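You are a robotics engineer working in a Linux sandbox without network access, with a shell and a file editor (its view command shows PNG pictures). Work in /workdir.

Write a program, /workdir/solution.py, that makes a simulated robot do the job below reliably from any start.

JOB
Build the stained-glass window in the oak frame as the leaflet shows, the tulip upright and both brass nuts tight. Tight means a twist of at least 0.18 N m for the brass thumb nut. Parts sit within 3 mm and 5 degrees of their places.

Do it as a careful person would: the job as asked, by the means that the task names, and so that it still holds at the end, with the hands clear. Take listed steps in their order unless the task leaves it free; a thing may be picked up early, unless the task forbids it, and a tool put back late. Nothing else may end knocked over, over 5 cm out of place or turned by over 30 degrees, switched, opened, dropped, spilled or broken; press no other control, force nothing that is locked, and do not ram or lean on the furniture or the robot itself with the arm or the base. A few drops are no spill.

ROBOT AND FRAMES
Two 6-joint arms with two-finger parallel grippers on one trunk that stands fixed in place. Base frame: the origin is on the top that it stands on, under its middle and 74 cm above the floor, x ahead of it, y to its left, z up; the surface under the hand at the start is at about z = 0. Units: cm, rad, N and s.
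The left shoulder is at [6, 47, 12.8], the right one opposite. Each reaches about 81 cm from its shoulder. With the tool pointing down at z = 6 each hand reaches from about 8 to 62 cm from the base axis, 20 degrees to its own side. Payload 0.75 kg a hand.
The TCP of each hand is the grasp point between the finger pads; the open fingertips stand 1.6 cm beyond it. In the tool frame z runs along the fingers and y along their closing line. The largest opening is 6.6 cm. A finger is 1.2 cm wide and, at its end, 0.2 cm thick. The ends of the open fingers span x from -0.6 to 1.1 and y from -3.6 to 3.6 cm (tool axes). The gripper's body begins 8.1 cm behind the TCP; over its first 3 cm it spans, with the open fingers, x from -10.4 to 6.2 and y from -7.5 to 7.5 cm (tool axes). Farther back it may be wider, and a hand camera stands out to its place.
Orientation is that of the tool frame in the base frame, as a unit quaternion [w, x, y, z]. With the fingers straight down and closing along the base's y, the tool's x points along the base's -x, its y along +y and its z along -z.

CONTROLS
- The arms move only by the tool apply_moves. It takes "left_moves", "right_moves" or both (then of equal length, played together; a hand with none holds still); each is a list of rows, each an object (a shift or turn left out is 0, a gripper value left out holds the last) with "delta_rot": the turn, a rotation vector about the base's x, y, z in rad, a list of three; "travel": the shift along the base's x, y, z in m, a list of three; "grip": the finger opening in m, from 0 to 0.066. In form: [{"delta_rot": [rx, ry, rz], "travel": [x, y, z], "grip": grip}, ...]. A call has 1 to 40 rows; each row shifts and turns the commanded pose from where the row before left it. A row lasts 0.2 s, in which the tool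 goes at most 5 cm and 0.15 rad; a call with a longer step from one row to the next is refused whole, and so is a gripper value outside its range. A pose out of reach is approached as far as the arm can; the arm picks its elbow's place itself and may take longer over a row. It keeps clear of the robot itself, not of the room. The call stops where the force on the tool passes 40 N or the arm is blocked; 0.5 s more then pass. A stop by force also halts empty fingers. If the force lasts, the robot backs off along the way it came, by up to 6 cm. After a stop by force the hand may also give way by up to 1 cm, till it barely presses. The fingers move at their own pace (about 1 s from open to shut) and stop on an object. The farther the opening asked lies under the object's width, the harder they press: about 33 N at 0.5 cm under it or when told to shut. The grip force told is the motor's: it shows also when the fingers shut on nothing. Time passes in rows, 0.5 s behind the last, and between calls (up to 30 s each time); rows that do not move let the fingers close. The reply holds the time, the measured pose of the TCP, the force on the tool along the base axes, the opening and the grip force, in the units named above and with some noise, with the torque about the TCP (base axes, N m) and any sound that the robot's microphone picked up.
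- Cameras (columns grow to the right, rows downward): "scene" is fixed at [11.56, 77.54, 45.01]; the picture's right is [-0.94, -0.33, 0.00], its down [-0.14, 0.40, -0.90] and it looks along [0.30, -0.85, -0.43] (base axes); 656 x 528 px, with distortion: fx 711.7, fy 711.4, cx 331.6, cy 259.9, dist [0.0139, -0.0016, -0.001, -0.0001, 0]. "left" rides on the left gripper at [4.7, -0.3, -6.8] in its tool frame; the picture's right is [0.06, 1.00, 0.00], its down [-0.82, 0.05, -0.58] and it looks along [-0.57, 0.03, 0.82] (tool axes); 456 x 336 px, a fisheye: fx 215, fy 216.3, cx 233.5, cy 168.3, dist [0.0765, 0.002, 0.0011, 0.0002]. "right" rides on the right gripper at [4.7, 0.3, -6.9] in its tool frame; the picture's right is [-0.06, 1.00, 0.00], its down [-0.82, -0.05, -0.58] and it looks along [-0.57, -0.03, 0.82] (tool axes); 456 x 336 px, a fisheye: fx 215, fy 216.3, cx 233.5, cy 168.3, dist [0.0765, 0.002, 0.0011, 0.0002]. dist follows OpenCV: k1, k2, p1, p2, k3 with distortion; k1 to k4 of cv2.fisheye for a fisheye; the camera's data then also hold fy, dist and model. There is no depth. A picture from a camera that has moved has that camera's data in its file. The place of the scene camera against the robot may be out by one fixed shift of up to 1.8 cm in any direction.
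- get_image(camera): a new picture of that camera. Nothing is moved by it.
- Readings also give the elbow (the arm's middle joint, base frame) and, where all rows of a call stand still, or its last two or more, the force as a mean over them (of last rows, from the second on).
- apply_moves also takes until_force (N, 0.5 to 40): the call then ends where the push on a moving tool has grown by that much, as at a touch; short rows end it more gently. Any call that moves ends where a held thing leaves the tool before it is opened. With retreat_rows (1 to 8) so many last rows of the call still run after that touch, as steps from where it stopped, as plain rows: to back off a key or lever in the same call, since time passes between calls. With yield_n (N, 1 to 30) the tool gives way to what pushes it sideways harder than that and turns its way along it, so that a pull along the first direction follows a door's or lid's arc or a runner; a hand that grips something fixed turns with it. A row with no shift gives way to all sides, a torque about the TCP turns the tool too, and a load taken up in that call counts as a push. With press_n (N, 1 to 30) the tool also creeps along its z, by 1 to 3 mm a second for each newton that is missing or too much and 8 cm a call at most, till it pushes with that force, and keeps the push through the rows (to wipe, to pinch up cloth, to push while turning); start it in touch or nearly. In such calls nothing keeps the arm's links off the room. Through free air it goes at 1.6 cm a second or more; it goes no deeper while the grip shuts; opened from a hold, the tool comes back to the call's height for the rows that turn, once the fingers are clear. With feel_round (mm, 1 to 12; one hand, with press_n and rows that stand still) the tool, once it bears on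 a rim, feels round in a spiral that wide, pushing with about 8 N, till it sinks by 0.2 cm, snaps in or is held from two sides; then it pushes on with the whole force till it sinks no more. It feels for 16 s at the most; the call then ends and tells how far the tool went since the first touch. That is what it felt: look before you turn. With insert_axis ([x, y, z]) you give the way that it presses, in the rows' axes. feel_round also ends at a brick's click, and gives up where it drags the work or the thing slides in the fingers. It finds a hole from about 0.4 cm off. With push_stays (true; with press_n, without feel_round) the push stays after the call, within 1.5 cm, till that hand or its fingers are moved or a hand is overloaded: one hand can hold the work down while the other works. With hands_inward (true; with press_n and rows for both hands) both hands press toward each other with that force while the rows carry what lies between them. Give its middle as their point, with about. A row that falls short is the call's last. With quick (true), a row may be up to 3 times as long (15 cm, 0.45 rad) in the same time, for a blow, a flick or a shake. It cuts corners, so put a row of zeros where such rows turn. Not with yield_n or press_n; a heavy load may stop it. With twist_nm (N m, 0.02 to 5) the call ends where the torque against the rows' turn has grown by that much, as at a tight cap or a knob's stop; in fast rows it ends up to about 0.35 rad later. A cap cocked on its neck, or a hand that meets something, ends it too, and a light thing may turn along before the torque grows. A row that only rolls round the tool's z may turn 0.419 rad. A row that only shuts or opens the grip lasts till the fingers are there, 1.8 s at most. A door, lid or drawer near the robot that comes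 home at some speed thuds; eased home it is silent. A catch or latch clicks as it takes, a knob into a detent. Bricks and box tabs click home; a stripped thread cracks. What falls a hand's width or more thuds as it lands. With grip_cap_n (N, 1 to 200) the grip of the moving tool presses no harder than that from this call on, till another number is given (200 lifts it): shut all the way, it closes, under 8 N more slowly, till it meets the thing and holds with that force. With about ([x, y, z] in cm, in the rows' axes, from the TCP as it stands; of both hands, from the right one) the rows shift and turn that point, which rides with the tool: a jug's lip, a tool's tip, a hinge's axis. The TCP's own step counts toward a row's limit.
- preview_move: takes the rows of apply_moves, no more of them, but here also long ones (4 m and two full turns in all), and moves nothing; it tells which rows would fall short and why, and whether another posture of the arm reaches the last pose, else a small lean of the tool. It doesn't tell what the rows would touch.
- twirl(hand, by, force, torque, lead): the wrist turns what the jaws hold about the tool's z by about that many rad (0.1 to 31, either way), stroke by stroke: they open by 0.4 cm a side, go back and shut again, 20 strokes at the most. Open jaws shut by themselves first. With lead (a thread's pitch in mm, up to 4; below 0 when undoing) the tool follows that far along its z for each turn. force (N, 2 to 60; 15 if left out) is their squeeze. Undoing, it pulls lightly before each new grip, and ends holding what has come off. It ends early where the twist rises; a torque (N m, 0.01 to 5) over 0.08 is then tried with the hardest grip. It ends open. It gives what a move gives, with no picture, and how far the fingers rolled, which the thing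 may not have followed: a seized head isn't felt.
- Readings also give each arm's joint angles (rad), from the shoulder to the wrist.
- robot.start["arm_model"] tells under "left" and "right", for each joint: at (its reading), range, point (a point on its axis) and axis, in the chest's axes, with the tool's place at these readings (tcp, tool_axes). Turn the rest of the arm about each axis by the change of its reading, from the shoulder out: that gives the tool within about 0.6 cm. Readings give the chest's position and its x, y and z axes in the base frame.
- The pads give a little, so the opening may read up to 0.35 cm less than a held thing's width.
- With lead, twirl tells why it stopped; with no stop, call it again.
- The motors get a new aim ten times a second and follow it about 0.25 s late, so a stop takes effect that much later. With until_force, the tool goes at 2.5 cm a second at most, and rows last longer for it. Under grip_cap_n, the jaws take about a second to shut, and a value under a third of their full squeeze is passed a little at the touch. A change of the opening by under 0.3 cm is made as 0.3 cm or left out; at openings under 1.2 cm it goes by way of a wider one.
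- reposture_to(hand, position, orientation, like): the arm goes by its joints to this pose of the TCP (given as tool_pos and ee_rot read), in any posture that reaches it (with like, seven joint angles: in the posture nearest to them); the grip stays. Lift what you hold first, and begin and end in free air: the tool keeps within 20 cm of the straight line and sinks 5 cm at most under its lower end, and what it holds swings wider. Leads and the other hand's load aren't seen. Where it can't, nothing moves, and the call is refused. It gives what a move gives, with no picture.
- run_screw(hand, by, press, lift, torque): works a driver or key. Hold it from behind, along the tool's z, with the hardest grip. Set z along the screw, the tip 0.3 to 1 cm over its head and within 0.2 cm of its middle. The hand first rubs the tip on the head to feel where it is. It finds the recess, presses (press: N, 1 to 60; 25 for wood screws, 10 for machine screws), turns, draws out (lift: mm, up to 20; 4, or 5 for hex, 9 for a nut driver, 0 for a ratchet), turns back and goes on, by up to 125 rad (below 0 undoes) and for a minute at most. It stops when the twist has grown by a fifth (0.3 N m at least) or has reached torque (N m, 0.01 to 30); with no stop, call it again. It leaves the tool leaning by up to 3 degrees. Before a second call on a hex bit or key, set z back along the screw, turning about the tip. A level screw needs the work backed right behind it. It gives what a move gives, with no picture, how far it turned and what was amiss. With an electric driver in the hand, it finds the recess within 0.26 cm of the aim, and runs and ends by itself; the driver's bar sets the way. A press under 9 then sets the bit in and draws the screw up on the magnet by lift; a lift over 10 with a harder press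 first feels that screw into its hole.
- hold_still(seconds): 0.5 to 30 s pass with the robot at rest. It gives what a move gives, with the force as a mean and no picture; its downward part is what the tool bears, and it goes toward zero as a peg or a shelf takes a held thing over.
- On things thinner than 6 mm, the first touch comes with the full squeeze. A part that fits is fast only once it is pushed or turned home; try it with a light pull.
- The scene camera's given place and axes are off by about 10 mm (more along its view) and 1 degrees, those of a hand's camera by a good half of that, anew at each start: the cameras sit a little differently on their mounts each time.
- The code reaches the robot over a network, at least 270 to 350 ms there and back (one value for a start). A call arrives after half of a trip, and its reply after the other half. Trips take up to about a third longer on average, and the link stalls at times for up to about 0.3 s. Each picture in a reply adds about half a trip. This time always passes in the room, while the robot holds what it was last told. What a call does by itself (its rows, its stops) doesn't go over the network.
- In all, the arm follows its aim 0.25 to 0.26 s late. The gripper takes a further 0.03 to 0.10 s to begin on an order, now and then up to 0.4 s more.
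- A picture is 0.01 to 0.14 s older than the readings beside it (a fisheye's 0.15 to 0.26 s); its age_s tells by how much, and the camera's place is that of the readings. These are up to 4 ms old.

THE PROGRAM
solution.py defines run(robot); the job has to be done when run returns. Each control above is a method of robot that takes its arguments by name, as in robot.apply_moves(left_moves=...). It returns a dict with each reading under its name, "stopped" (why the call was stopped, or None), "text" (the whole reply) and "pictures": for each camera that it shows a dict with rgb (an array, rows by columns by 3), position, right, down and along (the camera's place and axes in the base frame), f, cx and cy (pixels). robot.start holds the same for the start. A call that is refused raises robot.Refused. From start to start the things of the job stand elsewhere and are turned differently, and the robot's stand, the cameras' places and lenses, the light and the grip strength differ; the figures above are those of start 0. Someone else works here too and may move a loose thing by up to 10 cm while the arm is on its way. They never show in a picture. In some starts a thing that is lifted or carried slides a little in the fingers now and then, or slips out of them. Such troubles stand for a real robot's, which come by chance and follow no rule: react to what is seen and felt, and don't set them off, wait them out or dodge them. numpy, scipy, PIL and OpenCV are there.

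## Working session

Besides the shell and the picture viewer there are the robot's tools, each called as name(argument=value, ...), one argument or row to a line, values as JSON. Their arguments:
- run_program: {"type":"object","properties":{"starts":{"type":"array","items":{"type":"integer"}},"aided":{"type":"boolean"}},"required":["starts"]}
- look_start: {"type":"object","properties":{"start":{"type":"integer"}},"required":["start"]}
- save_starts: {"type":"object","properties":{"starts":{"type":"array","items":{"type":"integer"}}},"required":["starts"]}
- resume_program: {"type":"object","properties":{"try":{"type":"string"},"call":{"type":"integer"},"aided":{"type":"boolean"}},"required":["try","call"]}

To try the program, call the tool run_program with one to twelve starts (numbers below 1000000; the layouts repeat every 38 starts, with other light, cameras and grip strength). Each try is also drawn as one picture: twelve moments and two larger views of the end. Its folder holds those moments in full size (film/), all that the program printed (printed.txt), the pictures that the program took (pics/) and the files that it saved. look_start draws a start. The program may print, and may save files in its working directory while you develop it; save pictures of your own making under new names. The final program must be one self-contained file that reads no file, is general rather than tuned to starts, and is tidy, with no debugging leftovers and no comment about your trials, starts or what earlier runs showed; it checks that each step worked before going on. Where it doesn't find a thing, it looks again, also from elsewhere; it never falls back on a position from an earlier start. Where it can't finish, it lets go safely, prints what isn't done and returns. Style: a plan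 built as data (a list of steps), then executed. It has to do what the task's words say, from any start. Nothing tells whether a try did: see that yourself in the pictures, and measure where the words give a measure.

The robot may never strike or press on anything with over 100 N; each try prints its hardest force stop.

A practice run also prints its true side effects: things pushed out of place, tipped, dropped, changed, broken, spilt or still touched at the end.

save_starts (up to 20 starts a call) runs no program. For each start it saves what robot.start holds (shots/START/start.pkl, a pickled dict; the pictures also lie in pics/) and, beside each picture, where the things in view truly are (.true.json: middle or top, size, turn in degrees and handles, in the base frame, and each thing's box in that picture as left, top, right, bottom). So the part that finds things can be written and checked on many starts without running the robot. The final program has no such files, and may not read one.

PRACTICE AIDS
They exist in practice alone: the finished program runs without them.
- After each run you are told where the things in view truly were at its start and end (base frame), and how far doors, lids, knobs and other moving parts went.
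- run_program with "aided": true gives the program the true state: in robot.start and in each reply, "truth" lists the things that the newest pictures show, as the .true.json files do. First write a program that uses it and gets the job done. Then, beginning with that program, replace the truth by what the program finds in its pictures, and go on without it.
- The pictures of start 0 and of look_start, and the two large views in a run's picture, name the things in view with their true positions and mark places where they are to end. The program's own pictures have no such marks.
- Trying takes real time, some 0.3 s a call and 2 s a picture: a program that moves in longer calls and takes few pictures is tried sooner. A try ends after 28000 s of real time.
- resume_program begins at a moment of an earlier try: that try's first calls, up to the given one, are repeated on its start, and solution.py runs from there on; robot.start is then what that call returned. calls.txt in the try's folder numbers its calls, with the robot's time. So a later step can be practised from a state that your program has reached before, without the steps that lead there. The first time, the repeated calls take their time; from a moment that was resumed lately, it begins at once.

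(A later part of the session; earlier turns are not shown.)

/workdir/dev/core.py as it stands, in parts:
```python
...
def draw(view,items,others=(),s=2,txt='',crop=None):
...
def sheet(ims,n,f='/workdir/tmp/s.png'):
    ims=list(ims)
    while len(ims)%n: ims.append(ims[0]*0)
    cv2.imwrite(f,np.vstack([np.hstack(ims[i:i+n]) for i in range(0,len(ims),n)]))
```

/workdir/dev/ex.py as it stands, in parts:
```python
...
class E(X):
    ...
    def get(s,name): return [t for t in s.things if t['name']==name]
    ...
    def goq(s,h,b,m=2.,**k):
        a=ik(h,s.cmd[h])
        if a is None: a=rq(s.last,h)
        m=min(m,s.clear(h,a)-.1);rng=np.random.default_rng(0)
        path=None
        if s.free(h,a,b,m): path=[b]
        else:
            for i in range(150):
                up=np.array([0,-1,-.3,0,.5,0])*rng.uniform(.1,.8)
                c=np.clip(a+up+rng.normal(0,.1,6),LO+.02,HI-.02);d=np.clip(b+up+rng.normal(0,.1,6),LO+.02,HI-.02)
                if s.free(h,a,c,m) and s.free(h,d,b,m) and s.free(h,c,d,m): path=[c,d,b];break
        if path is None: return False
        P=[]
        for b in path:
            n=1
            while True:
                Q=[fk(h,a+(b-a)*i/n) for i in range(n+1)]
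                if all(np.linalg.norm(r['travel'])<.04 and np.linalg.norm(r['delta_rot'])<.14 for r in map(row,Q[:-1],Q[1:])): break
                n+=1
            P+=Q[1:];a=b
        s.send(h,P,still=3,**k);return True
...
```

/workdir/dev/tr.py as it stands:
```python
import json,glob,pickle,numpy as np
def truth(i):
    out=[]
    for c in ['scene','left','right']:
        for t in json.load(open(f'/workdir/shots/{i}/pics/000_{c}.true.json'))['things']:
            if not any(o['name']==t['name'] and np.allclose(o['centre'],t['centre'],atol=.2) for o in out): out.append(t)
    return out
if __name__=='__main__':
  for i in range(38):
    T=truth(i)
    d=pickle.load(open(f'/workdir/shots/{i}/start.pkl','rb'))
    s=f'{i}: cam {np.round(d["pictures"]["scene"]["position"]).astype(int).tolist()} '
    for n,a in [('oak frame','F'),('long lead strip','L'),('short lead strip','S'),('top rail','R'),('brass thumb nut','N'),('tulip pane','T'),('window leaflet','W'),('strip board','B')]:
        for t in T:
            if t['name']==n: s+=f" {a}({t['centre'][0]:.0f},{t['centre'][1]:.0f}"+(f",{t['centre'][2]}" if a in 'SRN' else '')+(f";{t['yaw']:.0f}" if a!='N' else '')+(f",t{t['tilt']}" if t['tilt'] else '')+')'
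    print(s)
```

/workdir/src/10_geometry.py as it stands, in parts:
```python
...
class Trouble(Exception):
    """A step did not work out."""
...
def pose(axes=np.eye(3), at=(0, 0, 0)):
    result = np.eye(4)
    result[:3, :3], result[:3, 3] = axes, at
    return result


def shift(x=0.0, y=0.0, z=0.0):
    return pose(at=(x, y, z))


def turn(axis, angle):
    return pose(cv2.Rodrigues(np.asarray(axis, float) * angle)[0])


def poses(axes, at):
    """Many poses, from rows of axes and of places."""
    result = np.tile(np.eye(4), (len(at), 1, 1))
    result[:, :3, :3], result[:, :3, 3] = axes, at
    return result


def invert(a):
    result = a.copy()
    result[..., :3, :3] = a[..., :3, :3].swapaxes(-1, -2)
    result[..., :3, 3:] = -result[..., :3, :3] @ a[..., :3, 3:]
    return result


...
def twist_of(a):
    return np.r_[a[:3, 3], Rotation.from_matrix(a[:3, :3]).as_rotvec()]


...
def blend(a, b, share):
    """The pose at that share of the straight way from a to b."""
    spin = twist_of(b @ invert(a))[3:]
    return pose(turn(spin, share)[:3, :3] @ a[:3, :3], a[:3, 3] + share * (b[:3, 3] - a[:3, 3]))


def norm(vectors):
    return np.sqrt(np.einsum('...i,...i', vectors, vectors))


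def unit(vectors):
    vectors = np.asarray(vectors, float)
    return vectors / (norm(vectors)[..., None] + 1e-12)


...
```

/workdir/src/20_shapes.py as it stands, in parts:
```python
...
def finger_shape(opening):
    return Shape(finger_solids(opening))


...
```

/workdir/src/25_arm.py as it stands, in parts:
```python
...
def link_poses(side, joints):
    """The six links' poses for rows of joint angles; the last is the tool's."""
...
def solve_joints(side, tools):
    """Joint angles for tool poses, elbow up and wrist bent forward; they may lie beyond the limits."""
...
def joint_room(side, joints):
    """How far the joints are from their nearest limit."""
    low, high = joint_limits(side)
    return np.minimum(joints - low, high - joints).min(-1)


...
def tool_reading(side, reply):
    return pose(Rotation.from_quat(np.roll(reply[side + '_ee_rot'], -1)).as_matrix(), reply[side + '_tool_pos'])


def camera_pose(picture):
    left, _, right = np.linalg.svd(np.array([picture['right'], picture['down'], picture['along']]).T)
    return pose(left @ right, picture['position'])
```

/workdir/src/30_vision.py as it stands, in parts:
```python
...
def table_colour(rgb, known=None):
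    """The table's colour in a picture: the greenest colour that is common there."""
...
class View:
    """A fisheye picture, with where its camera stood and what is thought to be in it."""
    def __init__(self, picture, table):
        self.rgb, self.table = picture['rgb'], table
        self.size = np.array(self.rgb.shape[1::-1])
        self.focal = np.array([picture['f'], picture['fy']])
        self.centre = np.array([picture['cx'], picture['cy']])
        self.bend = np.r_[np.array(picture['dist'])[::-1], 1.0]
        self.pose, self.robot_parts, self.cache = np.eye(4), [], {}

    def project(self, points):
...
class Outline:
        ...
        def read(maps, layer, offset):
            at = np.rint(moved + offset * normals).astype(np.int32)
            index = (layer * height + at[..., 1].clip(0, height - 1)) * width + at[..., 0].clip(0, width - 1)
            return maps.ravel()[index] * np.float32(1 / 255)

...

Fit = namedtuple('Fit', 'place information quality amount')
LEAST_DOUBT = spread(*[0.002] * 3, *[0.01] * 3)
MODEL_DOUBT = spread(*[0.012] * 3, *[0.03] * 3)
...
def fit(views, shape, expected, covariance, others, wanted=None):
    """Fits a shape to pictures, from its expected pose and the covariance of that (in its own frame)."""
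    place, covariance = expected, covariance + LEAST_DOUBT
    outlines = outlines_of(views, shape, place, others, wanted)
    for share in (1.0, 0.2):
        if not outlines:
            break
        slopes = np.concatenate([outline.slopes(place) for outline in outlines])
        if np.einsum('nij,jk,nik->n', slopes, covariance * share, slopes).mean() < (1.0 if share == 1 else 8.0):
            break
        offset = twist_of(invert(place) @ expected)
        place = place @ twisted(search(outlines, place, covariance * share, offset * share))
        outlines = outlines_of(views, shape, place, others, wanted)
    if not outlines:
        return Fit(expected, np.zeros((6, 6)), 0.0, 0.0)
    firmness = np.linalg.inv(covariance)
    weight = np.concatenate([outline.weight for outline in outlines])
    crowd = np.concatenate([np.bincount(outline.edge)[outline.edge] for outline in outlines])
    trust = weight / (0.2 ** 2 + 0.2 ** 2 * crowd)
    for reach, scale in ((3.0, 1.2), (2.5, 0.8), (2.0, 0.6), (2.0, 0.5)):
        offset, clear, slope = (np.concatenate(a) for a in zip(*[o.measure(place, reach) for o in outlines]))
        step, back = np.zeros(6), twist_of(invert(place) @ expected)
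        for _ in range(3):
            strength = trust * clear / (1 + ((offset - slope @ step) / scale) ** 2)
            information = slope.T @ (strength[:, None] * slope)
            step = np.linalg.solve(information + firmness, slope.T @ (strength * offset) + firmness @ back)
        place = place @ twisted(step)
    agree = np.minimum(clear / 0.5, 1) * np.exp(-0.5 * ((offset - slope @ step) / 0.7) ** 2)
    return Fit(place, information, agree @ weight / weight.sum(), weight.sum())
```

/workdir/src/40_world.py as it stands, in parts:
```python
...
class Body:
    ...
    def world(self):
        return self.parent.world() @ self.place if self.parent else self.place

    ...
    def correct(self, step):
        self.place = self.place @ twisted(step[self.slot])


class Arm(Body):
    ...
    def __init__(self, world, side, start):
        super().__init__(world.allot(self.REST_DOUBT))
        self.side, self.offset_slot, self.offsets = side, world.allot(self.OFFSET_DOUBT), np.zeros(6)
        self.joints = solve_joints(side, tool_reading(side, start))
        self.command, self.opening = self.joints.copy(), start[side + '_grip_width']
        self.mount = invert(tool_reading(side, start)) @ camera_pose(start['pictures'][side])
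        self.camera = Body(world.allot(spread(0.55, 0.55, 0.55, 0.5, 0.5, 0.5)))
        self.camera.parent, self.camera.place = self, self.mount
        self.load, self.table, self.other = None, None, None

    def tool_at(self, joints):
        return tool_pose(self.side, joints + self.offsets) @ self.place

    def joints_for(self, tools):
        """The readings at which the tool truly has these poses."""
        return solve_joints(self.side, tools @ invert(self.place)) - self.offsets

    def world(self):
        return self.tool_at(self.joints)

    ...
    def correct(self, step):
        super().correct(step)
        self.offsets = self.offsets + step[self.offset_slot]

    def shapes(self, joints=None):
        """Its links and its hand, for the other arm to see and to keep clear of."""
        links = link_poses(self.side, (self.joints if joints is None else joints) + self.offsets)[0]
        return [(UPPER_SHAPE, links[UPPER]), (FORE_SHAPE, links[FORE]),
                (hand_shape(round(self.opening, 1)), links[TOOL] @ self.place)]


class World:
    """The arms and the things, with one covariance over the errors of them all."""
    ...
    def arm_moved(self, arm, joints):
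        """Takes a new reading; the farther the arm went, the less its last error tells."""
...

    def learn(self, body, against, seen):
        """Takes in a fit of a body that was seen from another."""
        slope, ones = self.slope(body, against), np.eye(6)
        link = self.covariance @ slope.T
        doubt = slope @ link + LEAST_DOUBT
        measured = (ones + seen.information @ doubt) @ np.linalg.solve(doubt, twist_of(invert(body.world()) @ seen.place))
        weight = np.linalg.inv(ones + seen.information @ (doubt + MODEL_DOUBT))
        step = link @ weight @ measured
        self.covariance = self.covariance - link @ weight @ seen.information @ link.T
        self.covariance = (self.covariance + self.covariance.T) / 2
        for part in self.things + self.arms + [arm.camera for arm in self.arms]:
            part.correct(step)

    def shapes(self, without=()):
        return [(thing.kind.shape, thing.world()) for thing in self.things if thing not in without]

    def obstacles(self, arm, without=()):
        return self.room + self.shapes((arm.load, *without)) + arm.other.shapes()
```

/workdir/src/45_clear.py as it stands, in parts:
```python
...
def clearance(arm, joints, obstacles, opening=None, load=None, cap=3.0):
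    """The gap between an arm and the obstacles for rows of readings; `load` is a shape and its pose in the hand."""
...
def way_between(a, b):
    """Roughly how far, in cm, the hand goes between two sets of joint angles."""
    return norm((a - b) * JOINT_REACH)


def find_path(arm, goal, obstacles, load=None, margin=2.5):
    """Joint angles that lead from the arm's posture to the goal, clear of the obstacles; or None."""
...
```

```bash
cd /workdir; df -h . | tail -1; python3 - <<'EOF'
s=open('src/30_vision.py').read()
s=s.replace("Fit = namedtuple('Fit', 'place information quality amount')","Fit = namedtuple('Fit', 'place information pull quality amount')")
s=s.replace("return Fit(expected, np.zeros((6, 6)), 0.0, 0.0)","return Fit(expected, np.zeros((6, 6)), np.zeros(6), 0.0, 0.0)")
s=s.replace("""    agree = np.minimum(clear / 0.5, 1) * np.exp(-0.5 * ((offset - slope @ step) / 0.7) ** 2)
    return Fit(place, information, agree @ weight / weight.sum(), weight.sum())""","""    offset = offset - slope @ step
    agree = np.minimum(clear / 0.5, 1) * np.exp(-0.5 * (offset / 0.7) ** 2)
    return Fit(place, information, slope.T @ (strength * offset), agree @ weight / weight.sum(), weight.sum())""")
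s=s.replace("self.pose, self.robot_parts, self.cache = np.eye(4), [], {}","self.pose, self.robot_parts, self.cache = np.eye(4), [], {}\n        self.arm = self.joints = None")
open('src/30_vision.py','w').write(s)
s=open('src/40_world.py').read()
i=s.index("    def learn(self");j=s.index("    def shapes(self, without")
s=s[:i]+'''    def learn(self, body, camera, seen):
        """Takes in a fit of a body that a camera has seen."""
        relative, total = invert(camera.world()) @ seen.place, np.zeros(len(self.covariance))
        for _ in range(3):
            slope = self.slope(body, camera)
            link = self.covariance @ slope.T
            gain = link @ np.linalg.inv(np.eye(6) + seen.information @ (slope @ link + MODEL_DOUBT))
            miss = twist_of(invert(body.world()) @ camera.world() @ relative) + slope @ total
            step = gain @ (seen.information @ miss + seen.pull) - total
            total += step
            for part in self.things + self.arms + [arm.camera for arm in self.arms]:
                part.correct(step)
            if np.abs(step).max() < 0.005:
                break
        self.covariance -= gain @ seen.information @ link.T
        self.covariance = (self.covariance + self.covariance.T) / 2

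'''+s[j:]
open('src/40_world.py','w').write(s)
EOF
cat > src/50_motion.py <<'EOF'


# ---------------------------------------------------------------- moving

FRICTION = np.array([3.0, 10.0, 6.0, 5.0, 5.0, 5.0]) * 1e-3


def paced(side, points, step, spin):
    """Points along a dense path of joint angles, one for each row, that start and end gently."""
    tools = link_poses(side, points)[:, TOOL]
    turns = norm(Rotation.from_matrix(tools[1:, :3, :3] @ tools[:-1, :3, :3].swapaxes(1, 2)).as_rotvec())
    effort = np.max([norm(np.diff(tools[:, :3, 3], axis=0)) / step, turns / spin,
                     np.abs(np.diff(points, axis=0)).max(1) / (1.5 * spin)], 0)
    effort = np.r_[0, np.cumsum(effort + 1e-9)]
    speeds = np.r_[0.25, 0.65, np.ones(max(0, int(np.ceil(effort[-1] - 1.8)))), 0.65, 0.25]
    marks = np.cumsum(speeds) / speeds.sum() * effort[-1]
    return np.array([np.interp(marks, effort, column) for column in points.T]).T


def straight(arm, start, end, count=12):
    """The readings along the straight way between two poses of the tool."""
    return arm.joints_for(np.array([blend(start, end, share) for share in np.linspace(0, 1, count)]))


class Driver:
    """Moves the arms, and makes up for the friction in their joints."""

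    def __init__(self, robot, world):
        self.robot, self.world = robot, world

    def take(self, reply):
        for arm in self.world.arms:
            self.world.arm_moved(arm, solve_joints(arm.side, tool_reading(arm.side, reply)))
            arm.opening = reply[arm.side + '_grip_width']
        return reply

    def play(self, arm, rows, **options):
        """Plays rows, and tells whether they ran to their end."""
        for first in range(0, len(rows), 40):
            try:
                reply = self.take(self.robot.apply_moves(**{arm.side + '_moves': rows[first:first + 40]}, **options))
            except self.robot.Refused as refusal:
                raise Trouble(f'a move was refused: {refusal}')
            if reply['stopped'] or 'out of reach' in reply['text']:
                arm.command = arm.joints.copy()
                return False
        return True

    def command(self, arm, commands, still=2, grip=None, **options):
        tools = link_poses(arm.side, np.r_[[arm.command], commands])[:, TOOL]
        rows = [{'travel': list((b[:3, 3] - a[:3, 3]) / 100), 'delta_rot': list(twist_of(b @ invert(a))[3:])}
                for a, b in zip(tools, tools[1:])] + [{} for _ in range(still)]
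        if grip is not None:
            rows[0]['grip'] = grip / 100
        arm.command = commands[-1].copy()
        return self.play(arm, rows, **options)

    def follow(self, arm, joints, touching=False, **options):
        """Leads the readings through these rows of joint angles."""
        start, lead, commands = arm.joints, np.zeros(6), []
        for a, b in zip(np.r_[[start], joints], joints):
            lead = np.clip(lead + (b - a) / 0.0015, -1, 1)
            commands.append(b + FRICTION * lead)
        whole = self.command(arm, np.array(commands), **options)
        if whole and not touching:
            slid = (np.abs(lead) == 1) & (np.abs(arm.joints - start) > 0.002)
            arm.command += 0.6 * slid * (arm.joints + FRICTION * lead - arm.command)
            arm.command = arm.command.clip(arm.joints - 1.5 * FRICTION, arm.joints + 1.5 * FRICTION)
        return whole

    def glide(self, arm, target, step=1.2, **options):
        """Moves the tool straight to a pose."""
        points = straight(arm, arm.world(), target)
        if joint_room(arm.side, points).min() < -0.06:
            raise Trouble('a pose is out of reach')
        return self.follow(arm, paced(arm.side, points, step, 0.06 * step), **options)

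    def travel(self, arm, goal, without=(), **options):
        """Brings an arm to these readings, round whatever is in the way."""
        load = arm.load and (arm.load.kind.shape, arm.load.place)
        for _ in range(3):
            path = find_path(arm, goal, self.world.obstacles(arm, without), load)
            if path is None:
                break
            legs = [paced(arm.side, np.linspace(a, b, 30), 3.8, 0.12) for a, b in zip(path, path[1:])]
            if self.follow(arm, np.concatenate(legs), **options):
                return
        raise Trouble(f'the {arm.side} arm finds no way')

    def grip(self, arm, opening, **options):
        self.play(arm, [{'grip': opening / 100}, {}], **options)
EOF
cat > src/55_eyes.py <<'EOF'


# ---------------------------------------------------------------- looking

Kind = namedtuple('Kind', 'name shape')


class Eyes:
    """Takes pictures and brings what they show into the filter."""

    def __init__(self, robot, world, driver):
        self.robot, self.world, self.driver = robot, world, driver

    def snap(self, arm, picture=None):
        picture = picture or self.robot.get_image(camera=arm.side)['pictures'][arm.side]
        self.world.arm_moved(arm, solve_joints(arm.side, camera_pose(picture) @ invert(arm.mount)))
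        arm.table = table_colour(picture['rgb'], arm.table)
        view = View(picture, arm.table)
        view.arm, view.joints, view.opening, view.other = arm, arm.joints, arm.opening, arm.other.shapes()
        return self.aim(view)

    def aim(self, view):
        """Gives a view the pose that is now thought right for it."""
        tool = view.arm.tool_at(view.joints)
        view.pose = tool @ view.arm.camera.place
        view.robot_parts = [(finger_shape(round(view.opening, 1)), tool)] + view.other + self.world.room[-3:]
        return view

    def stances(self, arm, target, distance, rise, count=1500):
        """Random readings at which the camera shows a point above its fingers, and where it then stands."""
        heading, rise = RANDOM.uniform(0, 2 * np.pi, count), RANDOM.uniform(*rise, count) * DEG
        back = np.c_[np.cos(heading) * np.cos(rise), np.sin(heading) * np.cos(rise), np.sin(rise)]
        right = unit(np.cross(-back, Z))
        angles = np.c_[RANDOM.uniform(-np.pi, np.pi, count), RANDOM.uniform(-24, -14, count) * DEG]
        axes = np.stack([right, np.cross(-back, right), -back], -1) @ Rotation.from_euler('ZX', angles).as_matrix()
        places = target + back * RANDOM.uniform(*distance, (count, 1))
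        joints = arm.joints_for(poses(axes, places) @ invert(arm.camera.place))
        usable = joint_room(arm.side, joints) > 0.05
        return joints[usable], places[usable]
EOF
cat > dev/build.py <<'EOF'
"""build.py [dev hook files...] -> solution.py"""
import glob,sys
s=''.join(open(f).read() for f in sorted(glob.glob('/workdir/src/*.py')))
for f in sys.argv[1:]: s+='\n\n'+open('/workdir/dev/'+f).read()
open('/workdir/solution.py','w').write(s);compile(s,'solution.py','exec');print(s.count('\n'),'lines')
EOF
cat > dev/rec.py <<'EOF'
import pickle,time
class Recorder:
    """logs calls (pictures as png) to rec.pkl"""
    def __init__(s,robot):
        s.r=robot;s.start=robot.start;s.Refused=robot.Refused;s.f=open('rec.pkl','wb');s.n=0;s.last=robot.start;s.put('start',{},robot.start);s.pics=0
    def put(s,name,k,r):
        r=dict(r)
        if r.get('pictures'): r['pictures']={c:{**p,'rgb':cv2.imencode('.png',p['rgb'])[1]} for c,p in r['pictures'].items() if c!='scene' or name!='start'}
        pickle.dump((name,k,r),s.f);s.f.flush()
    def __getattr__(s,name):
        def call(**k):
            r=getattr(s.r,name)(**k);s.n+=1;s.put(name,k,r)
            if name=='get_image': s.pics+=1
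            elif name!='preview_move': s.last=r
            return r
        return call
EOF
cat > dev/h_survey.py <<'EOF'
def run(robot):
    robot=Recorder(robot);W=World(robot.start);Dr=Driver(robot,W);E=Eyes(robot,W,Dr);L,R=W.arms
    for arm,spots in ((L,[(30,22),(45,12),(32,-3),(18,5),(30,32)]),(R,[(30,-8),(48,-15),(45,-42),(25,-45),(12,-22),(28,-25)])):
        for x,y in spots+[None] if 0 else spots:
            t=time.process_time()
            J,P=E.stances(arm,np.array([x,y,0.]),(32,44),(62,89),3000)
            cost=norm(P-[x,y,0])*.5+norm(P[:,:2]-[x,y])*.7+way_between(J,arm.joints)*.15
            J=J[np.argsort(cost)[:150]];ok=clearance(arm,J,W.obstacles(arm))>2.5
            if not ok.any(): print('none',x,y);continue
            try: Dr.travel(arm,J[ok.argmax()])
            except Trouble as e: print(e,robot.last['text'][-600:]);continue
            E.snap(arm);print(arm.side[0],x,y,np.round((arm.joints-J[ok.argmax()])*1e3).astype(int),'%.1f'%(time.process_time()-t),end='; ')
        g=1 if arm is L else -1
        if arm is L: Dr.travel(arm,solve_joints(arm.side,shift(30,g*42,31)@turn(Z,-g*.3)@turn(Y,np.pi-.3)))
    print(robot.last['time'])
EOF
cat > dev/fake.py <<'EOF'
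"""a kinematic stand-in for the robot, for crash tests"""
class Fake:
    class Refused(Exception): pass
    def __init__(s,n):
        s.start=pickle.load(open(f'/workdir/shots/{n}/start.pkl','rb'));s.T={h:tool_reading(h,s.start) for h in SHOULDERS};s.g={h:6.6 for h in s.T};s.t=0
        s.M={h:invert(s.T[h])@camera_pose(s.start['pictures'][h]) for h in s.T}
    def reply(s):
        r=dict(stopped=None,text='',time=s.t)
        for h,T in s.T.items(): r[h+'_tool_pos']=T[:3,3].copy();r[h+'_ee_rot']=np.roll(Rotation.from_matrix(T[:3,:3]).as_quat(),1);r[h+'_grip_width']=s.g[h];r[h+'_ft_force']=np.zeros(3);r[h+'_wrist_torque']=np.zeros(3)
        return r
    def apply_moves(s,**k):
        for h in s.T:
            for r in k.get(h+'_moves',[]):
                d=np.array(r.get('travel',[0,0,0]))*100;w=np.array(r.get('delta_rot',[0,0,0.]));assert norm(d)<=5 and norm(w)<=.15,(d,w)
                s.T[h]=pose(turn(w,1.)[:3,:3]@s.T[h][:3,:3],s.T[h][:3,3]+d);s.t+=.2
                if 'grip' in r: s.g[h]=r['grip']*100
        s.t+=.8;return s.reply()
    def get_image(s,camera):
        C=s.T[camera]@s.M[camera];s.t+=.5
        return {'pictures':{camera:{**s.start['pictures'][camera],'position':C[:3,3],'right':C[:3,0],'down':C[:3,1],'along':C[:3,2]}}}
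EOF
python3 dev/build.py rec.py h_survey.py; mkdir -p tmp/w; cd tmp/w; python3 -c "
exec(open('/workdir/solution.py').read());exec(open('/workdir/dev/fake.py').read())
for n in (0,9,25): run(Fake(n))"
```

```text
/dev/vda        252G  2.1G   80G   3% /
1062 lines
l 30 22 [ -3 -10   6  -5   5  -5] 0.1; l 45 12 [ -1  17 -13   7  -5  -3] 0.0; l 32 -3 [ -1 -14   8  -7  -3  -2] 0.1; l 18 5 [ 0 14  5  7  8  0] 0.1; l 30 32 [  5   1 -15   6  26  14] 0.1; r 30 -8 [ 3 10  6  5  5  5] 0.0; r 48 -15 [  0  18 -33  -8  20   5] 0.1; r 45 -42 [ -7   8  -2  13  12 -10] 0.1; r 25 -45 [ -4 -18  -4  14   0  -5] 0.0; r 12 -22 [  1  13 -14   5  11   5] 0.2; r 28 -25 [-7  6 -6 -5  3 -9] 0.0; 65.20000000000029
l 30 22 [ 3 10  6 -5  5  5] 0.1; l 45 12 [ -2  19 -18  17  17 -14] 0.0; l 32 -3 [-8  9 -6  1  3 -9] 0.0; l 18 5 [ -1 -17  -2  -7  12   9] 0.0; l 30 32 [ 8 20 -8  3 12  7] 0.1; r 30 -8 [ 3 10 -6  5 -5  5] 0.0; r 48 -15 [ 0  8 -8 -6 12 -9] 0.1; r 45 -42 [-8 13 -6  8 19 -3] 0.1; r 25 -45 [ -6 -16  -4  -3   0  -3] 0.0; r 12 -22 [ -1  14 -15   8  10   5] 0.1; r 28 -25 [-10   9  -9  -1  -4 -11] 0.0; 62.80000000000026
l 30 22 [ 3 10  6 -5  5  5] 0.0; l 45 12 [ -3  11 -19   9   2 -15] 0.1; l 32 -3 [ -8  10 -10  11   9  -6] 0.0; l 18 5 [  0   9 -17 -13  21   5] 0.1; l 30 32 [ 13  -5 -18  -5  26   9] 0.0; r 30 -8 [-3 10 -6  5  5  5] 0.1; r 48 -15 [ 0  9  2 -9 10  2] 0.1; r 45 -42 [ -8  16 -18   9  27 -10] 0.1; r 25 -45 [  1 -13  -6   4   6  -6] 0.0; r 12 -22 [ -2  12 -12  12  -2   6] 0.1; r 28 -25 [-7  6 -5 -5  8 -9] 0.0; 60.00000000000022
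```

```bash
cd /workdir
sed -i "s/print(arm.side\[0\],x,y,np.round((arm.joints-J\[ok.argmax()\])\*1e3).astype(int),'%.1f'%(time.process_time()-t),end='; ')/print(arm.side[0],x,y,np.round((arm.joints-J[ok.argmax()])*1e3).astype(int),file=open('log.txt','a'))/" dev/h_survey.py; python3 dev/build.py rec.py h_survey.py
```

```text
1062 lines
```

run_program(
  starts=[39,43,47,50,52,58,59,63,66,69],
  aided=true,
)

```text
start 39: the program ran to its end; ended at 65 s after 23 calls; force stops 0; side effects: none; picture: runs/010_start39/film.png
truly, at the start (base frame, cm): oak frame middle [34.5, -1.0, 11.0], turned -90.0 degrees; long lead strip middle [43.7, -21.8, 10.0], turned -90.0 degrees; long lead strip middle [43.7, -27.7, 10.0], turned -90.0 degrees; short lead strip middle [43.4, -14.8, 0.6], turned 125.0 degrees; short lead strip middle [24.4, 5.0, 0.6], turned 8.0 degrees; short lead strip middle [18.6, -16.1, 0.6], turned 64.0 degrees; blue pane middle [31.4, 21.4, 4.6], turned -108.0 degrees; leaf pane middle [25.9, 32.2, 4.6], turned -108.0 degrees; blue pane middle [17.8, 34.8, 4.6], turned -108.0 degrees; amber pane middle [23.3, 24.0, 4.6], turned -108.0 degrees; tulip pane middle [15.2, 26.6, 4.6], turned -108.0 degrees; amber pane middle [34.0, 29.6, 4.6], turned -108.0 degrees; top rail middle [24.8, -37.1, 1.6], turned -92.0 degrees; brass thumb nut middle [52.6, -27.9, 1.5], turned -9.0 degrees; brass thumb nut middle [12.3, -27.4, 1.5], turned 174.0 degrees; strip board middle [33.5, -27.0, 1.9], turned -90.0 degrees
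truly, at the end (base frame, cm): oak frame middle [34.5, -1.0, 11.0], turned -90.0 degrees; long lead strip middle [43.7, -21.8, 10.0], turned -90.0 degrees; long lead strip middle [43.7, -27.7, 10.0], turned -90.0 degrees; short lead strip middle [43.4, -14.8, 0.6], turned 125.0 degrees; short lead strip middle [24.4, 5.0, 0.6], turned 8.0 degrees; short lead strip middle [18.6, -16.1, 0.6], turned 64.0 degrees; blue pane middle [31.4, 21.4, 4.6], turned -108.0 degrees; leaf pane middle [25.9, 32.2, 4.6], turned -108.0 degrees; blue pane middle [17.8, 34.8, 4.6], turned -108.0 degrees; amber pane middle [23.3, 24.0, 4.6], turned -108.0 degrees; tulip pane middle [15.2, 26.6, 4.6], turned -108.0 degrees; amber pane middle [34.0, 29.6, 4.6], turned -108.0 degrees; top rail middle [24.8, -37.1, 1.6], turned -92.0 degrees; brass thumb nut middle [52.6, -27.9, 1.5], turned -9.0 degrees; brass thumb nut middle [12.3, -27.4, 1.5], turned 174.0 degrees; strip board middle [33.5, -27.0, 1.9], turned -90.0 degrees
64.8

start 43: the program ran to its end; ended at 62 s after 23 calls; force stops 0; side effects: none; picture: runs/010_start43/film.png
truly, at the start (base frame, cm): oak frame middle [37.0, -2.9, 11.0], turned -94.0 degrees; long lead strip middle [47.3, -27.6, 10.0], turned -95.0 degrees; long lead strip middle [46.8, -33.5, 10.0], turned -95.0 degrees; short lead strip middle [19.4, 3.6, 0.6], turned 8.0 degrees; short lead strip middle [27.2, -32.8, 1.4], turned 141.0 degrees; short lead strip middle [50.2, -0.9, 0.6], turned 125.0 degrees; blue pane middle [28.5, 19.4, 4.6], turned -109.0 degrees; leaf pane middle [23.4, 30.4, 4.6], turned -109.0 degrees; blue pane middle [15.3, 33.2, 4.6], turned -109.0 degrees; amber pane middle [20.5, 22.2, 4.6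], turned -109.0 degrees; tulip pane middle [12.5, 25.1, 4.6], turned -109.0 degrees; amber pane middle [31.4, 27.5, 4.6], turned -109.0 degrees; top rail middle [33.8, -41.5, 1.4], turned -13.0 degrees; brass thumb nut middle [27.3, -12.7, 1.5], turned -150.0 degrees; brass thumb nut middle [47.0, -12.7, 1.5], turned 79.0 degrees; pane rack middle [21.9, 26.3, 1.0], turned -109.0 degrees
truly, at the end (base frame, cm): oak frame middle [37.0, -2.9, 11.0], turned -94.0 degrees; long lead strip middle [47.3, -27.6, 10.0], turned -95.0 degrees; long lead strip middle [46.8, -33.5, 10.0], turned -95.0 degrees; short lead strip middle [19.4, 3.6, 0.6], turned 8.0 degrees; short lead strip middle [27.2, -32.8, 1.4], turned 141.0 degrees; short lead strip middle [50.2, -0.9, 0.6], turned 125.0 degrees; blue pane middle [28.5, 19.4, 4.6], turned -109.0 degrees; leaf pane middle [23.4, 30.4, 4.6], turned -109.0 degrees; blue pane middle [15.3, 33.2, 4.6], turned -109.0 degrees; amber pane middle [20.5, 22.2, 4.6], turned -109.0 degrees; tulip pane middle [12.5, 25.1, 4.6], turned -109.0 degrees; amber pane middle [31.4, 27.5, 4.6], turned -109.0 degrees; top rail middle [33.8, -41.5, 1.4], turned -13.0 degrees; brass thumb nut middle [27.3, -12.7, 1.5], turned -150.0 degrees; brass thumb nut middle [47.0, -12.7, 1.5], turned 79.0 degrees; strip board middle [36.7, -32.0, 1.9], turned -95.0 degrees
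61.1

start 47: the program ran to its end; ended at 64 s after 23 calls; force stops 0; side effects: none; picture: runs/010_start47/film.png
truly, at the start (base frame, cm): oak frame middle [43.3, -17.2, 11.0], turned -11.0 degrees; long lead strip middle [41.4, -31.0, 10.0], turned -92.0 degrees; long lead strip middle [41.2, -36.9, 10.0], turned -92.0 degrees; short lead strip middle [48.0, -40.3, 0.6], turned 84.0 degrees; short lead strip middle [50.5, -33.5, 0.6], turned -22.0 degrees; short lead strip middle [22.1, -5.1, 0.6], turned 79.0 degrees; blue pane middle [31.2, 11.1, 4.6], turned -86.0 degrees; leaf pane middle [22.1, 19.1, 4.6], turned -86.0 degrees; blue pane middle [13.6, 18.5, 4.6], turned -86.0 degrees; amber pane middle [22.7, 10.5, 4.6], turned -86.0 degrees; tulip pane middle [14.2, 9.9, 4.6], turned -86.0 degrees; amber pane middle [30.6, 19.7, 4.6], turned -86.0 degrees; top rail middle [17.5, -24.5, 1.0], turned -97.0 degrees; brass thumb nut middle [18.4, -47.6, 1.5], turned 14.0 degrees; brass thumb nut middle [32.5, -42.0, 2.3], turned -91.0 degrees; pane rack middle [22.4, 14.8, 1.0], turned -86.0 degrees
truly, at the end (base frame, cm): oak frame middle [43.3, -17.2, 11.0], turned -11.0 degrees; long lead strip middle [41.4, -31.0, 10.0], turned -92.0 degrees; long lead strip middle [41.2, -36.9, 10.0], turned -92.0 degrees; short lead strip middle [48.0, -40.3, 0.6], turned 84.0 degrees; short lead strip middle [50.5, -33.5, 0.6], turned -22.0 degrees; short lead strip middle [22.1, -5.1, 0.6], turned 79.0 degrees; blue pane middle [31.2, 11.1, 4.6], turned -86.0 degrees; leaf pane middle [22.1, 19.1, 4.6], turned -86.0 degrees; blue pane middle [13.6, 18.5, 4.6], turned -86.0 degrees; amber pane middle [22.7, 10.5, 4.6], turned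 -86.0 degrees; tulip pane middle [14.2, 9.9, 4.6], turned -86.0 degrees; amber pane middle [30.6, 19.7, 4.6], turned -86.0 degrees; top rail middle [17.5, -24.5, 1.0], turned -97.0 degrees; brass thumb nut middle [18.4, -47.6, 1.5], turned 14.0 degrees; brass thumb nut middle [32.5, -42.0, 2.3], turned -91.0 degrees; burr shaft middle [41.5, 42.5, 7.5], turned -90.0 degrees
63.4

start 50: the program ran to its end; ended at 68 s after 24 calls; force stops 0; side effects: none; picture: runs/010_start50/film.png
truly, at the start (base frame, cm): oak frame middle [20.1, -5.1, 11.0], turned 10.0 degrees; long lead strip middle [44.9, -40.1, 10.0], turned -116.0 degrees; long lead strip middle [42.3, -45.4, 10.0], turned -116.0 degrees; short lead strip middle [13.2, -16.8, 0.6], turned 12.0 degrees; short lead strip middle [40.4, -35.4, 1.4], turned -102.0 degrees; short lead strip middle [46.3, -10.6, 0.6], turned -119.0 degrees; blue pane middle [41.4, 9.9, 4.6], turned -87.0 degrees; leaf pane middle [32.5, 18.0, 4.6], turned -87.0 degrees; blue pane middle [24.0, 17.6, 4.6], turned -87.0 degrees; amber pane middle [32.9, 9.4, 4.6], turned -87.0 degrees; tulip pane middle [24.4, 9.0, 4.6], turned -87.0 degrees; amber pane middle [41.0, 18.5, 4.6], turned -87.0 degrees; top rail middle [27.9, -52.8, 1.4], turned -168.0 degrees; brass thumb nut middle [41.9, -1.5, 1.5], turned -44.0 degrees; brass thumb nut middle [1.4, -24.3, 1.5], turned -163.0 degrees; burr shaft middle [36.5, 42.5, 7.5], turned -90.0 degrees
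truly, at the end (base frame, cm): oak frame middle [20.1, -5.1, 11.0], turned 10.0 degrees; long lead strip middle [44.9, -40.1, 10.0], turned -116.0 degrees; long lead strip middle [42.3, -45.4, 10.0], turned -116.0 degrees; short lead strip middle [13.2, -16.8, 0.6], turned 12.0 degrees; short lead strip middle [40.4, -35.4, 1.4], turned -102.0 degrees; short lead strip middle [46.3, -10.6, 0.6], turned -119.0 degrees; blue pane middle [41.4, 9.9, 4.6], turned -87.0 degrees; leaf pane middle [32.5, 18.0, 4.6], turned -87.0 degrees; blue pane middle [24.0, 17.6, 4.6], turned -87.0 degrees; amber pane middle [32.9, 9.4, 4.6], turned -87.0 degrees; tulip pane middle [24.4, 9.0, 4.6], turned -87.0 degrees; amber pane middle [41.0, 18.5, 4.6], turned -87.0 degrees; top rail middle [27.9, -52.8, 1.4], turned -168.0 degrees; brass thumb nut middle [41.9, -1.5, 1.5], turned -44.0 degrees; brass thumb nut middle [1.4, -24.3, 1.5], turned -163.0 degrees; burr shaft middle [36.5, 42.5, 7.5], turned -90.0 degrees
67.0

start 52: the program ran to its end; ended at 59 s after 23 calls; force stops 0; side effects: none; picture: runs/010_start52/film.png
truly, at the start (base frame, cm): oak frame middle [14.5, -19.6, 11.0], turned -137.0 degrees; long lead strip middle [43.8, -41.8, 10.0], turned -90.0 degrees; long lead strip middle [43.8, -47.7, 10.0], turned -90.0 degrees; short lead strip middle [53.6, -28.8, 0.6], turned -76.0 degrees; short lead strip middle [29.9, -59.2, 0.6], turned 134.0 degrees; short lead strip middle [43.0, -56.8, 0.6], turned 167.0 degrees; blue pane middle [41.0, -0.9, 4.6], turned -109.0 degrees; leaf pane middle [35.8, 10.0, 4.6], turned -109.0 degrees; blue pane middle [27.7, 12.8, 4.6], turned -109.0 degrees; amber pane middle [33.0, 1.9,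 4.6], turned -109.0 degrees; tulip pane middle [24.9, 4.6, 4.6], turned -109.0 degrees; amber pane middle [43.8, 7.3, 4.6], turned -109.0 degrees; top rail middle [49.1, -36.7, 1.0], turned -3.0 degrees; brass thumb nut middle [37.6, -21.5, 1.5], turned 65.0 degrees; brass thumb nut middle [31.6, -53.3, 2.3], turned 61.0 degrees; wooden grip middle [35.5, 47.0, 1.8], turned -90.0 degrees
truly, at the end (base frame, cm): oak frame middle [14.5, -19.6, 11.0], turned -137.0 degrees; long lead strip middle [43.8, -41.8, 10.0], turned -90.0 degrees; long lead strip middle [43.8, -47.7, 10.0], turned -90.0 degrees; short lead strip middle [53.6, -28.8, 0.6], turned -76.0 degrees; short lead strip middle [29.9, -59.2, 0.6], turned 134.0 degrees; short lead strip middle [43.0, -56.8, 0.6], turned 167.0 degrees; blue pane middle [41.0, -0.9, 4.6], turned -109.0 degrees; leaf pane middle [35.8, 10.0, 4.6], turned -109.0 degrees; blue pane middle [27.7, 12.8, 4.6], turned -109.0 degrees; amber pane middle [33.0, 1.9, 4.6], turned -109.0 degrees; tulip pane middle [24.9, 4.6, 4.6], turned -109.0 degrees; amber pane middle [43.8, 7.3, 4.6], turned -109.0 degrees; top rail middle [49.1, -36.7, 1.0], turned -3.0 degrees; brass thumb nut middle [37.6, -21.5, 1.5], turned 65.0 degrees; brass thumb nut middle [31.6, -53.3, 2.3], turned 61.0 degrees; burr shaft middle [41.5, 32.5, 7.5], turned -90.0 degrees
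58.2

start 58: the program ran to its end; ended at 59 s after 23 calls; force stops 0; side effects: none; picture: runs/010_start58/film.png
truly, at the start (base frame, cm): oak frame middle [34.8, -3.4, 11.0], turned -91.0 degrees; long lead strip middle [48.3, -24.5, 10.0], turned -79.0 degrees; long lead strip middle [49.5, -30.3, 10.0], turned -79.0 degrees; short lead strip middle [22.4, -15.9, 0.6], turned 24.0 degrees; short lead strip middle [19.7, -24.8, 0.6], turned -100.0 degrees; short lead strip middle [46.2, -12.8, 0.6], turned 113.0 degrees; blue pane middle [40.8, 20.9, 4.6], turned -97.0 degrees; leaf pane middle [33.4, 30.5, 4.6], turned -97.0 degrees; blue pane middle [24.9, 31.5, 4.6], turned -97.0 degrees; amber pane middle [32.4, 22.0, 4.6], turned -97.0 degrees; tulip pane middle [23.9, 23.0, 4.6], turned -97.0 degrees; amber pane middle [41.8, 29.5, 4.6], turned -97.0 degrees; top rail middle [30.4, -43.3, 1.4], turned -12.0 degrees; brass thumb nut middle [56.4, -8.8, 1.5], turned -7.0 degrees; brass thumb nut middle [25.1, 6.9, 1.5], turned 131.0 degrees; pane rack middle [32.9, 26.2, 1.0], turned -97.0 degrees
truly, at the end (base frame, cm): oak frame middle [34.8, -3.4, 11.0], turned -91.0 degrees; long lead strip middle [48.3, -24.5, 10.0], turned -79.0 degrees; long lead strip middle [49.5, -30.3, 10.0], turned -79.0 degrees; short lead strip middle [22.4, -15.9, 0.6], turned 24.0 degrees; short lead strip middle [19.7, -24.8, 0.6], turned -100.0 degrees; short lead strip middle [46.2, -12.8, 0.6], turned 113.0 degrees; blue pane middle [40.8, 20.9, 4.6], turned -97.0 degrees; leaf pane middle [33.4, 30.5, 4.6], turned -97.0 degrees; blue pane middle [24.9, 31.5, 4.6], turned -97.0 degrees; amber pane middle [32.4, 22.0, 4.6], turned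 -97.0 degrees; tulip pane middle [23.9, 23.0, 4.6], turned -97.0 degrees; amber pane middle [41.8, 29.5, 4.6], turned -97.0 degrees; top rail middle [30.4, -43.3, 1.4], turned -12.0 degrees; brass thumb nut middle [56.4, -8.8, 1.5], turned -7.0 degrees; brass thumb nut middle [25.1, 6.9, 1.5], turned 131.0 degrees; strip board middle [39.3, -31.6, 1.9], turned -79.0 degrees
57.9

start 59: the program ran to its end; ended at 66 s after 23 calls; force stops 0; side effects: none; picture: runs/010_start59/film.png
truly, at the start (base frame, cm): oak frame middle [19.1, -9.0, 11.0], turned 178.0 degrees; long lead strip middle [55.1, -24.3, 10.0], turned -89.0 degrees; long lead strip middle [55.2, -30.2, 10.0], turned -89.0 degrees; short lead strip middle [30.9, -25.0, 1.1], turned 51.0 degrees; short lead strip middle [15.8, 1.7, 0.6], turned 69.0 degrees; short lead strip middle [44.5, -11.7, 0.6], turned 69.0 degrees; blue pane middle [41.9, 16.1, 4.6], turned -114.0 degrees; leaf pane middle [37.6, 27.4, 4.6], turned -114.0 degrees; blue pane middle [29.8, 30.8, 4.6], turned -114.0 degrees; amber pane middle [34.1, 19.5, 4.6], turned -114.0 degrees; tulip pane middle [26.3, 23.0, 4.6], turned -114.0 degrees; amber pane middle [45.4, 23.9, 4.6], turned -114.0 degrees; top rail middle [50.2, -39.1, 1.0], turned 180.0 degrees; brass thumb nut middle [38.4, -32.0, 2.3], turned -165.0 degrees; brass thumb nut middle [36.4, -4.7, 1.5], turned 127.0 degrees; strip board middle [44.9, -29.6, 1.9], turned -89.0 degrees
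truly, at the end (base frame, cm): oak frame middle [19.1, -9.0, 11.0], turned 178.0 degrees; long lead strip middle [55.1, -24.3, 10.0], turned -89.0 degrees; short lead strip middle [30.9, -25.0, 1.1], turned 51.0 degrees; short lead strip middle [15.8, 1.7, 0.6], turned 69.0 degrees; short lead strip middle [44.5, -11.7, 0.6], turned 69.0 degrees; blue pane middle [41.9, 16.1, 4.6], turned -114.0 degrees; leaf pane middle [37.6, 27.4, 4.6], turned -114.0 degrees; blue pane middle [29.8, 30.8, 4.6], turned -114.0 degrees; amber pane middle [34.1, 19.5, 4.6], turned -114.0 degrees; tulip pane middle [26.3, 23.0, 4.6], turned -114.0 degrees; amber pane middle [45.4, 23.9, 4.6], turned -114.0 degrees; top rail middle [50.2, -39.1, 1.0], turned 180.0 degrees; brass thumb nut middle [38.4, -32.0, 2.3], turned -165.0 degrees; brass thumb nut middle [36.4, -4.7, 1.5], turned 127.0 degrees; burr shaft middle [41.5, 47.5, 7.5], turned -90.0 degrees; crank middle [29.2, 47.5, 3.0], turned 0.0 degrees
65.7

start 63: the program ran to its end; ended at 62 s after 23 calls; force stops 0; side effects: none; picture: runs/010_start63/film.png
truly, at the start (base frame, cm): oak frame middle [50.6, -4.3, 11.0], turned -174.0 degrees; long lead strip middle [45.2, -23.5, 10.0], turned -89.0 degrees; long lead strip middle [45.4, -29.4, 10.0], turned -89.0 degrees; short lead strip middle [32.0, -33.9, 1.4], turned 109.0 degrees; short lead strip middle [27.2, -2.1, 0.6], turned -101.0 degrees; short lead strip middle [50.6, -20.2, 0.6], turned -94.0 degrees; blue pane middle [40.2, 23.3, 4.6], turned -83.0 degrees; leaf pane middle [30.7, 30.9, 4.6], turned -83.0 degrees; blue pane middle [22.3, 29.9, 4.6], turned -83.0 degrees; amber pane middle [31.7, 22.3, 4.6], turned -83.0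 degrees; tulip pane middle [23.3, 21.3, 4.6], turned -83.0 degrees; amber pane middle [39.2, 31.8, 4.6], turned -83.0 degrees; top rail middle [18.9, -12.6, 1.0], turned -7.0 degrees; brass thumb nut middle [48.8, 8.1, 1.5], turned 2.0 degrees; brass thumb nut middle [6.4, -20.6, 1.5], turned 81.0 degrees; pane rack middle [31.2, 26.6, 1.0], turned -83.0 degrees
truly, at the end (base frame, cm): oak frame middle [50.6, -4.3, 11.0], turned -174.0 degrees; long lead strip middle [45.2, -23.5, 10.0], turned -89.0 degrees; long lead strip middle [45.4, -29.4, 10.0], turned -89.0 degrees; short lead strip middle [32.0, -33.9, 1.4], turned 109.0 degrees; short lead strip middle [27.2, -2.1, 0.6], turned -101.0 degrees; short lead strip middle [50.6, -20.2, 0.6], turned -94.0 degrees; blue pane middle [40.2, 23.3, 4.6], turned -83.0 degrees; leaf pane middle [30.7, 30.9, 4.6], turned -83.0 degrees; blue pane middle [22.3, 29.9, 4.6], turned -83.0 degrees; amber pane middle [31.7, 22.3, 4.6], turned -83.0 degrees; tulip pane middle [23.3, 21.3, 4.6], turned -83.0 degrees; amber pane middle [39.2, 31.8, 4.6], turned -83.0 degrees; top rail middle [18.9, -12.6, 1.0], turned -7.0 degrees; brass thumb nut middle [48.8, 8.1, 1.5], turned 2.0 degrees; brass thumb nut middle [6.4, -20.6, 1.5], turned 81.0 degrees; strip board middle [35.1, -28.9, 1.9], turned -89.0 degrees
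61.4

start 66: the program ran to its end; ended at 59 s after 23 calls; force stops 0; side effects: none; picture: runs/010_start66/film.png
truly, at the start (base frame, cm): oak frame middle [26.3, -4.5, 11.0], turned -83.0 degrees; long lead strip middle [39.4, -27.8, 10.0], turned -70.0 degrees; long lead strip middle [41.4, -33.4, 10.0], turned -70.0 degrees; short lead strip middle [17.0, -39.0, 0.6], turned -33.0 degrees; short lead strip middle [38.7, -1.6, 0.6], turned 50.0 degrees; short lead strip middle [32.3, -26.4, 0.5], turned 30.0 degrees; blue pane middle [33.7, 24.7, 4.6], turned -60.0 degrees; leaf pane middle [22.1, 28.0, 4.6], turned -60.0 degrees; blue pane middle [14.7, 23.8, 4.6], turned -60.0 degrees; amber pane middle [26.3, 20.5, 4.6], turned -60.0 degrees; tulip pane middle [18.9, 16.3, 4.6], turned -60.0 degrees; amber pane middle [29.5, 32.2, 4.6], turned -60.0 degrees; top rail middle [41.4, -38.3, 1.8], turned 14.0 degrees; brass thumb nut middle [11.9, -9.4, 1.5], turned 105.0 degrees; brass thumb nut middle [42.0, -8.4, 1.5], turned -133.0 degrees; window leaflet middle [53.6, 16.8, 13.3], turned -86.0 degrees
truly, at the end (base frame, cm): oak frame middle [26.3, -4.5, 11.0], turned -83.0 degrees; long lead strip middle [39.4, -27.8, 10.0], turned -70.0 degrees; long lead strip middle [41.4, -33.4, 10.0], turned -70.0 degrees; short lead strip middle [17.0, -39.0, 0.6], turned -33.0 degrees; short lead strip middle [38.7, -1.6, 0.6], turned 50.0 degrees; short lead strip middle [32.3, -26.4, 0.5], turned 30.0 degrees; blue pane middle [33.7, 24.7, 4.6], turned -60.0 degrees; leaf pane middle [22.1, 28.0, 4.6], turned -60.0 degrees; blue pane middle [14.7, 23.8, 4.6], turned -60.0 degrees; amber pane middle [26.3, 20.5, 4.6],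 turned -60.0 degrees; tulip pane middle [18.9, 16.3, 4.6], turned -60.0 degrees; amber pane middle [29.5, 32.2, 4.6], turned -60.0 degrees; top rail middle [41.4, -38.3, 1.8], turned 14.0 degrees; brass thumb nut middle [11.9, -9.4, 1.5], turned 105.0 degrees; brass thumb nut middle [42.0, -8.4, 1.5], turned -133.0 degrees; burr shaft middle [36.5, 47.5, 7.5], turned -90.0 degrees
58.4

start 69: the program ran to its end; ended at 66 s after 23 calls; force stops 0; side effects: none; picture: runs/010_start69/film.png
truly, at the start (base frame, cm): oak frame middle [24.5, -6.1, 11.0], turned 177.0 degrees; long lead strip middle [43.3, -21.2, 10.0], turned -87.0 degrees; long lead strip middle [43.7, -27.1, 10.0], turned -87.0 degrees; short lead strip middle [51.3, -28.8, 0.6], turned -45.0 degrees; short lead strip middle [44.3, 3.2, 0.6], turned 22.0 degrees; short lead strip middle [28.4, -30.5, 1.4], turned -154.0 degrees; blue pane middle [29.8, 16.6, 4.6], turned -80.0 degrees; leaf pane middle [19.9, 23.6, 4.6], turned -80.0 degrees; blue pane middle [11.5, 22.1, 4.6], turned -80.0 degrees; amber pane middle [21.4, 15.1, 4.6], turned -80.0 degrees; tulip pane middle [13.0, 13.7, 4.6], turned -80.0 degrees; amber pane middle [28.3, 25.1, 4.6], turned -80.0 degrees; top rail middle [36.5, -37.9, 1.4], turned -11.0 degrees; brass thumb nut middle [13.7, -22.4, 1.5], turned 141.0 degrees; brass thumb nut middle [44.7, -3.1, 1.5], turned -22.0 degrees; strip board middle [33.4, -27.0, 1.9], turned -87.0 degrees
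truly, at the end (base frame, cm): oak frame middle [24.5, -6.1, 11.0], turned 177.0 degrees; long lead strip middle [43.3, -21.2, 10.0], turned -87.0 degrees; long lead strip middle [43.7, -27.1, 10.0], turned -87.0 degrees; short lead strip middle [51.3, -28.8, 0.6], turned -45.0 degrees; short lead strip middle [44.3, 3.2, 0.6], turned 22.0 degrees; short lead strip middle [28.4, -30.5, 1.4], turned -154.0 degrees; blue pane middle [29.8, 16.6, 4.6], turned -80.0 degrees; leaf pane middle [19.9, 23.6, 4.6], turned -80.0 degrees; blue pane middle [11.5, 22.1, 4.6], turned -80.0 degrees; amber pane middle [21.4, 15.1, 4.6], turned -80.0 degrees; tulip pane middle [13.0, 13.7, 4.6], turned -80.0 degrees; amber pane middle [28.3, 25.1, 4.6], turned -80.0 degrees; top rail middle [36.5, -37.9, 1.4], turned -11.0 degrees; brass thumb nut middle [13.7, -22.4, 1.5], turned 141.0 degrees; brass thumb nut middle [44.7, -3.1, 1.5], turned -22.0 degrees; strip board middle [33.4, -27.0, 1.9], turned -87.0 degrees
65.0
```

```bash
cd /workdir; cat runs/010_start39/log.txt runs/010_start63/log.txt | tr '\n' ' '; cat > dev/replay.py <<'EOF'
from core import *
from tr import truth
def records(run):
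    out=[]
    with open(f'/workdir/runs/{run}/rec.pkl','rb') as f:
        while True:
            try: name,k,r=pickle.load(f)
            except Exception: return out
            out.append((name,k,r))
def unpack(p): return {**p,'rgb':cv2.imdecode(p['rgb'],1)}
def tp(t): return shift(*t['centre'][:2])@turn(Z,t['yaw']*DEG)
def survey_views(run,each=None):
    R=records(run);st=dict(R[0][2]);st['pictures']={c:unpack(p) for c,p in st['pictures'].items()}
    W=World(st);D=Driver(None,W);E=Eyes(None,W,D);V=[];A={a.side:a for a in W.arms}
    def got(v):
        V.append(v)
        if each: each(E,v)
    for a in W.arms: got(E.snap(a,st['pictures'][a.side]))
    for name,k,r in R[1:]:
        if name=='get_image': got(E.snap(A[k['camera']],unpack(r['pictures'][k['camera']])))
        else: D.take(r)
    return W,E,V
EOF
cd dev; python3 -c "
from replay import *
W,E,V=survey_views('010_start59');sheet([draw(v,[],s=1,txt=str(i)) for i,v in enumerate(V)],5)"
```

```text
l 30 22 [ 12  17 -27 -17  29   1] l 45 12 [  5  23 -20 -12  37  17] l 32 -3 [  8  12 -13 -25   4  14] l 18 5 [  1   7 -19   0  13  -5] l 30 32 [ -6  13 -21  22  36   3] r 30 -8 [  9  13 -12 -14   9  10] r 48 -15 [  2   2  -3 -23   9  11] r 45 -42 [ -3 -10   8   0  12   0] r 25 -45 [-16   5 -22   9  30 -17] r 12 -22 [-2 13 -1 10  2  4] r 28 -25 [ -4   6   0   8   3 -11] l 30 22 [  7   5 -13 -10  17   0] l 45 12 [  2  28 -23  -3  32  10] l 32 -3 [  2  17 -15 -13   8   9] l 18 5 [ -2   4  -5   3  11 -13] l 30 32 [-10  16 -22  23  41   4] r 30 -8 [  9  18 -21 -18  13  10] r 48 -15 [  3  17 -17  -7   4   1] r 45 -42 [-10  15 -22  13  36  -7] r 25 -45 [  0  -3 -13   7  14   2] r 12 -22 [-4  4  0 -3  9  3] r 28 -25 [-8  0 10  3  0 -8] 
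```

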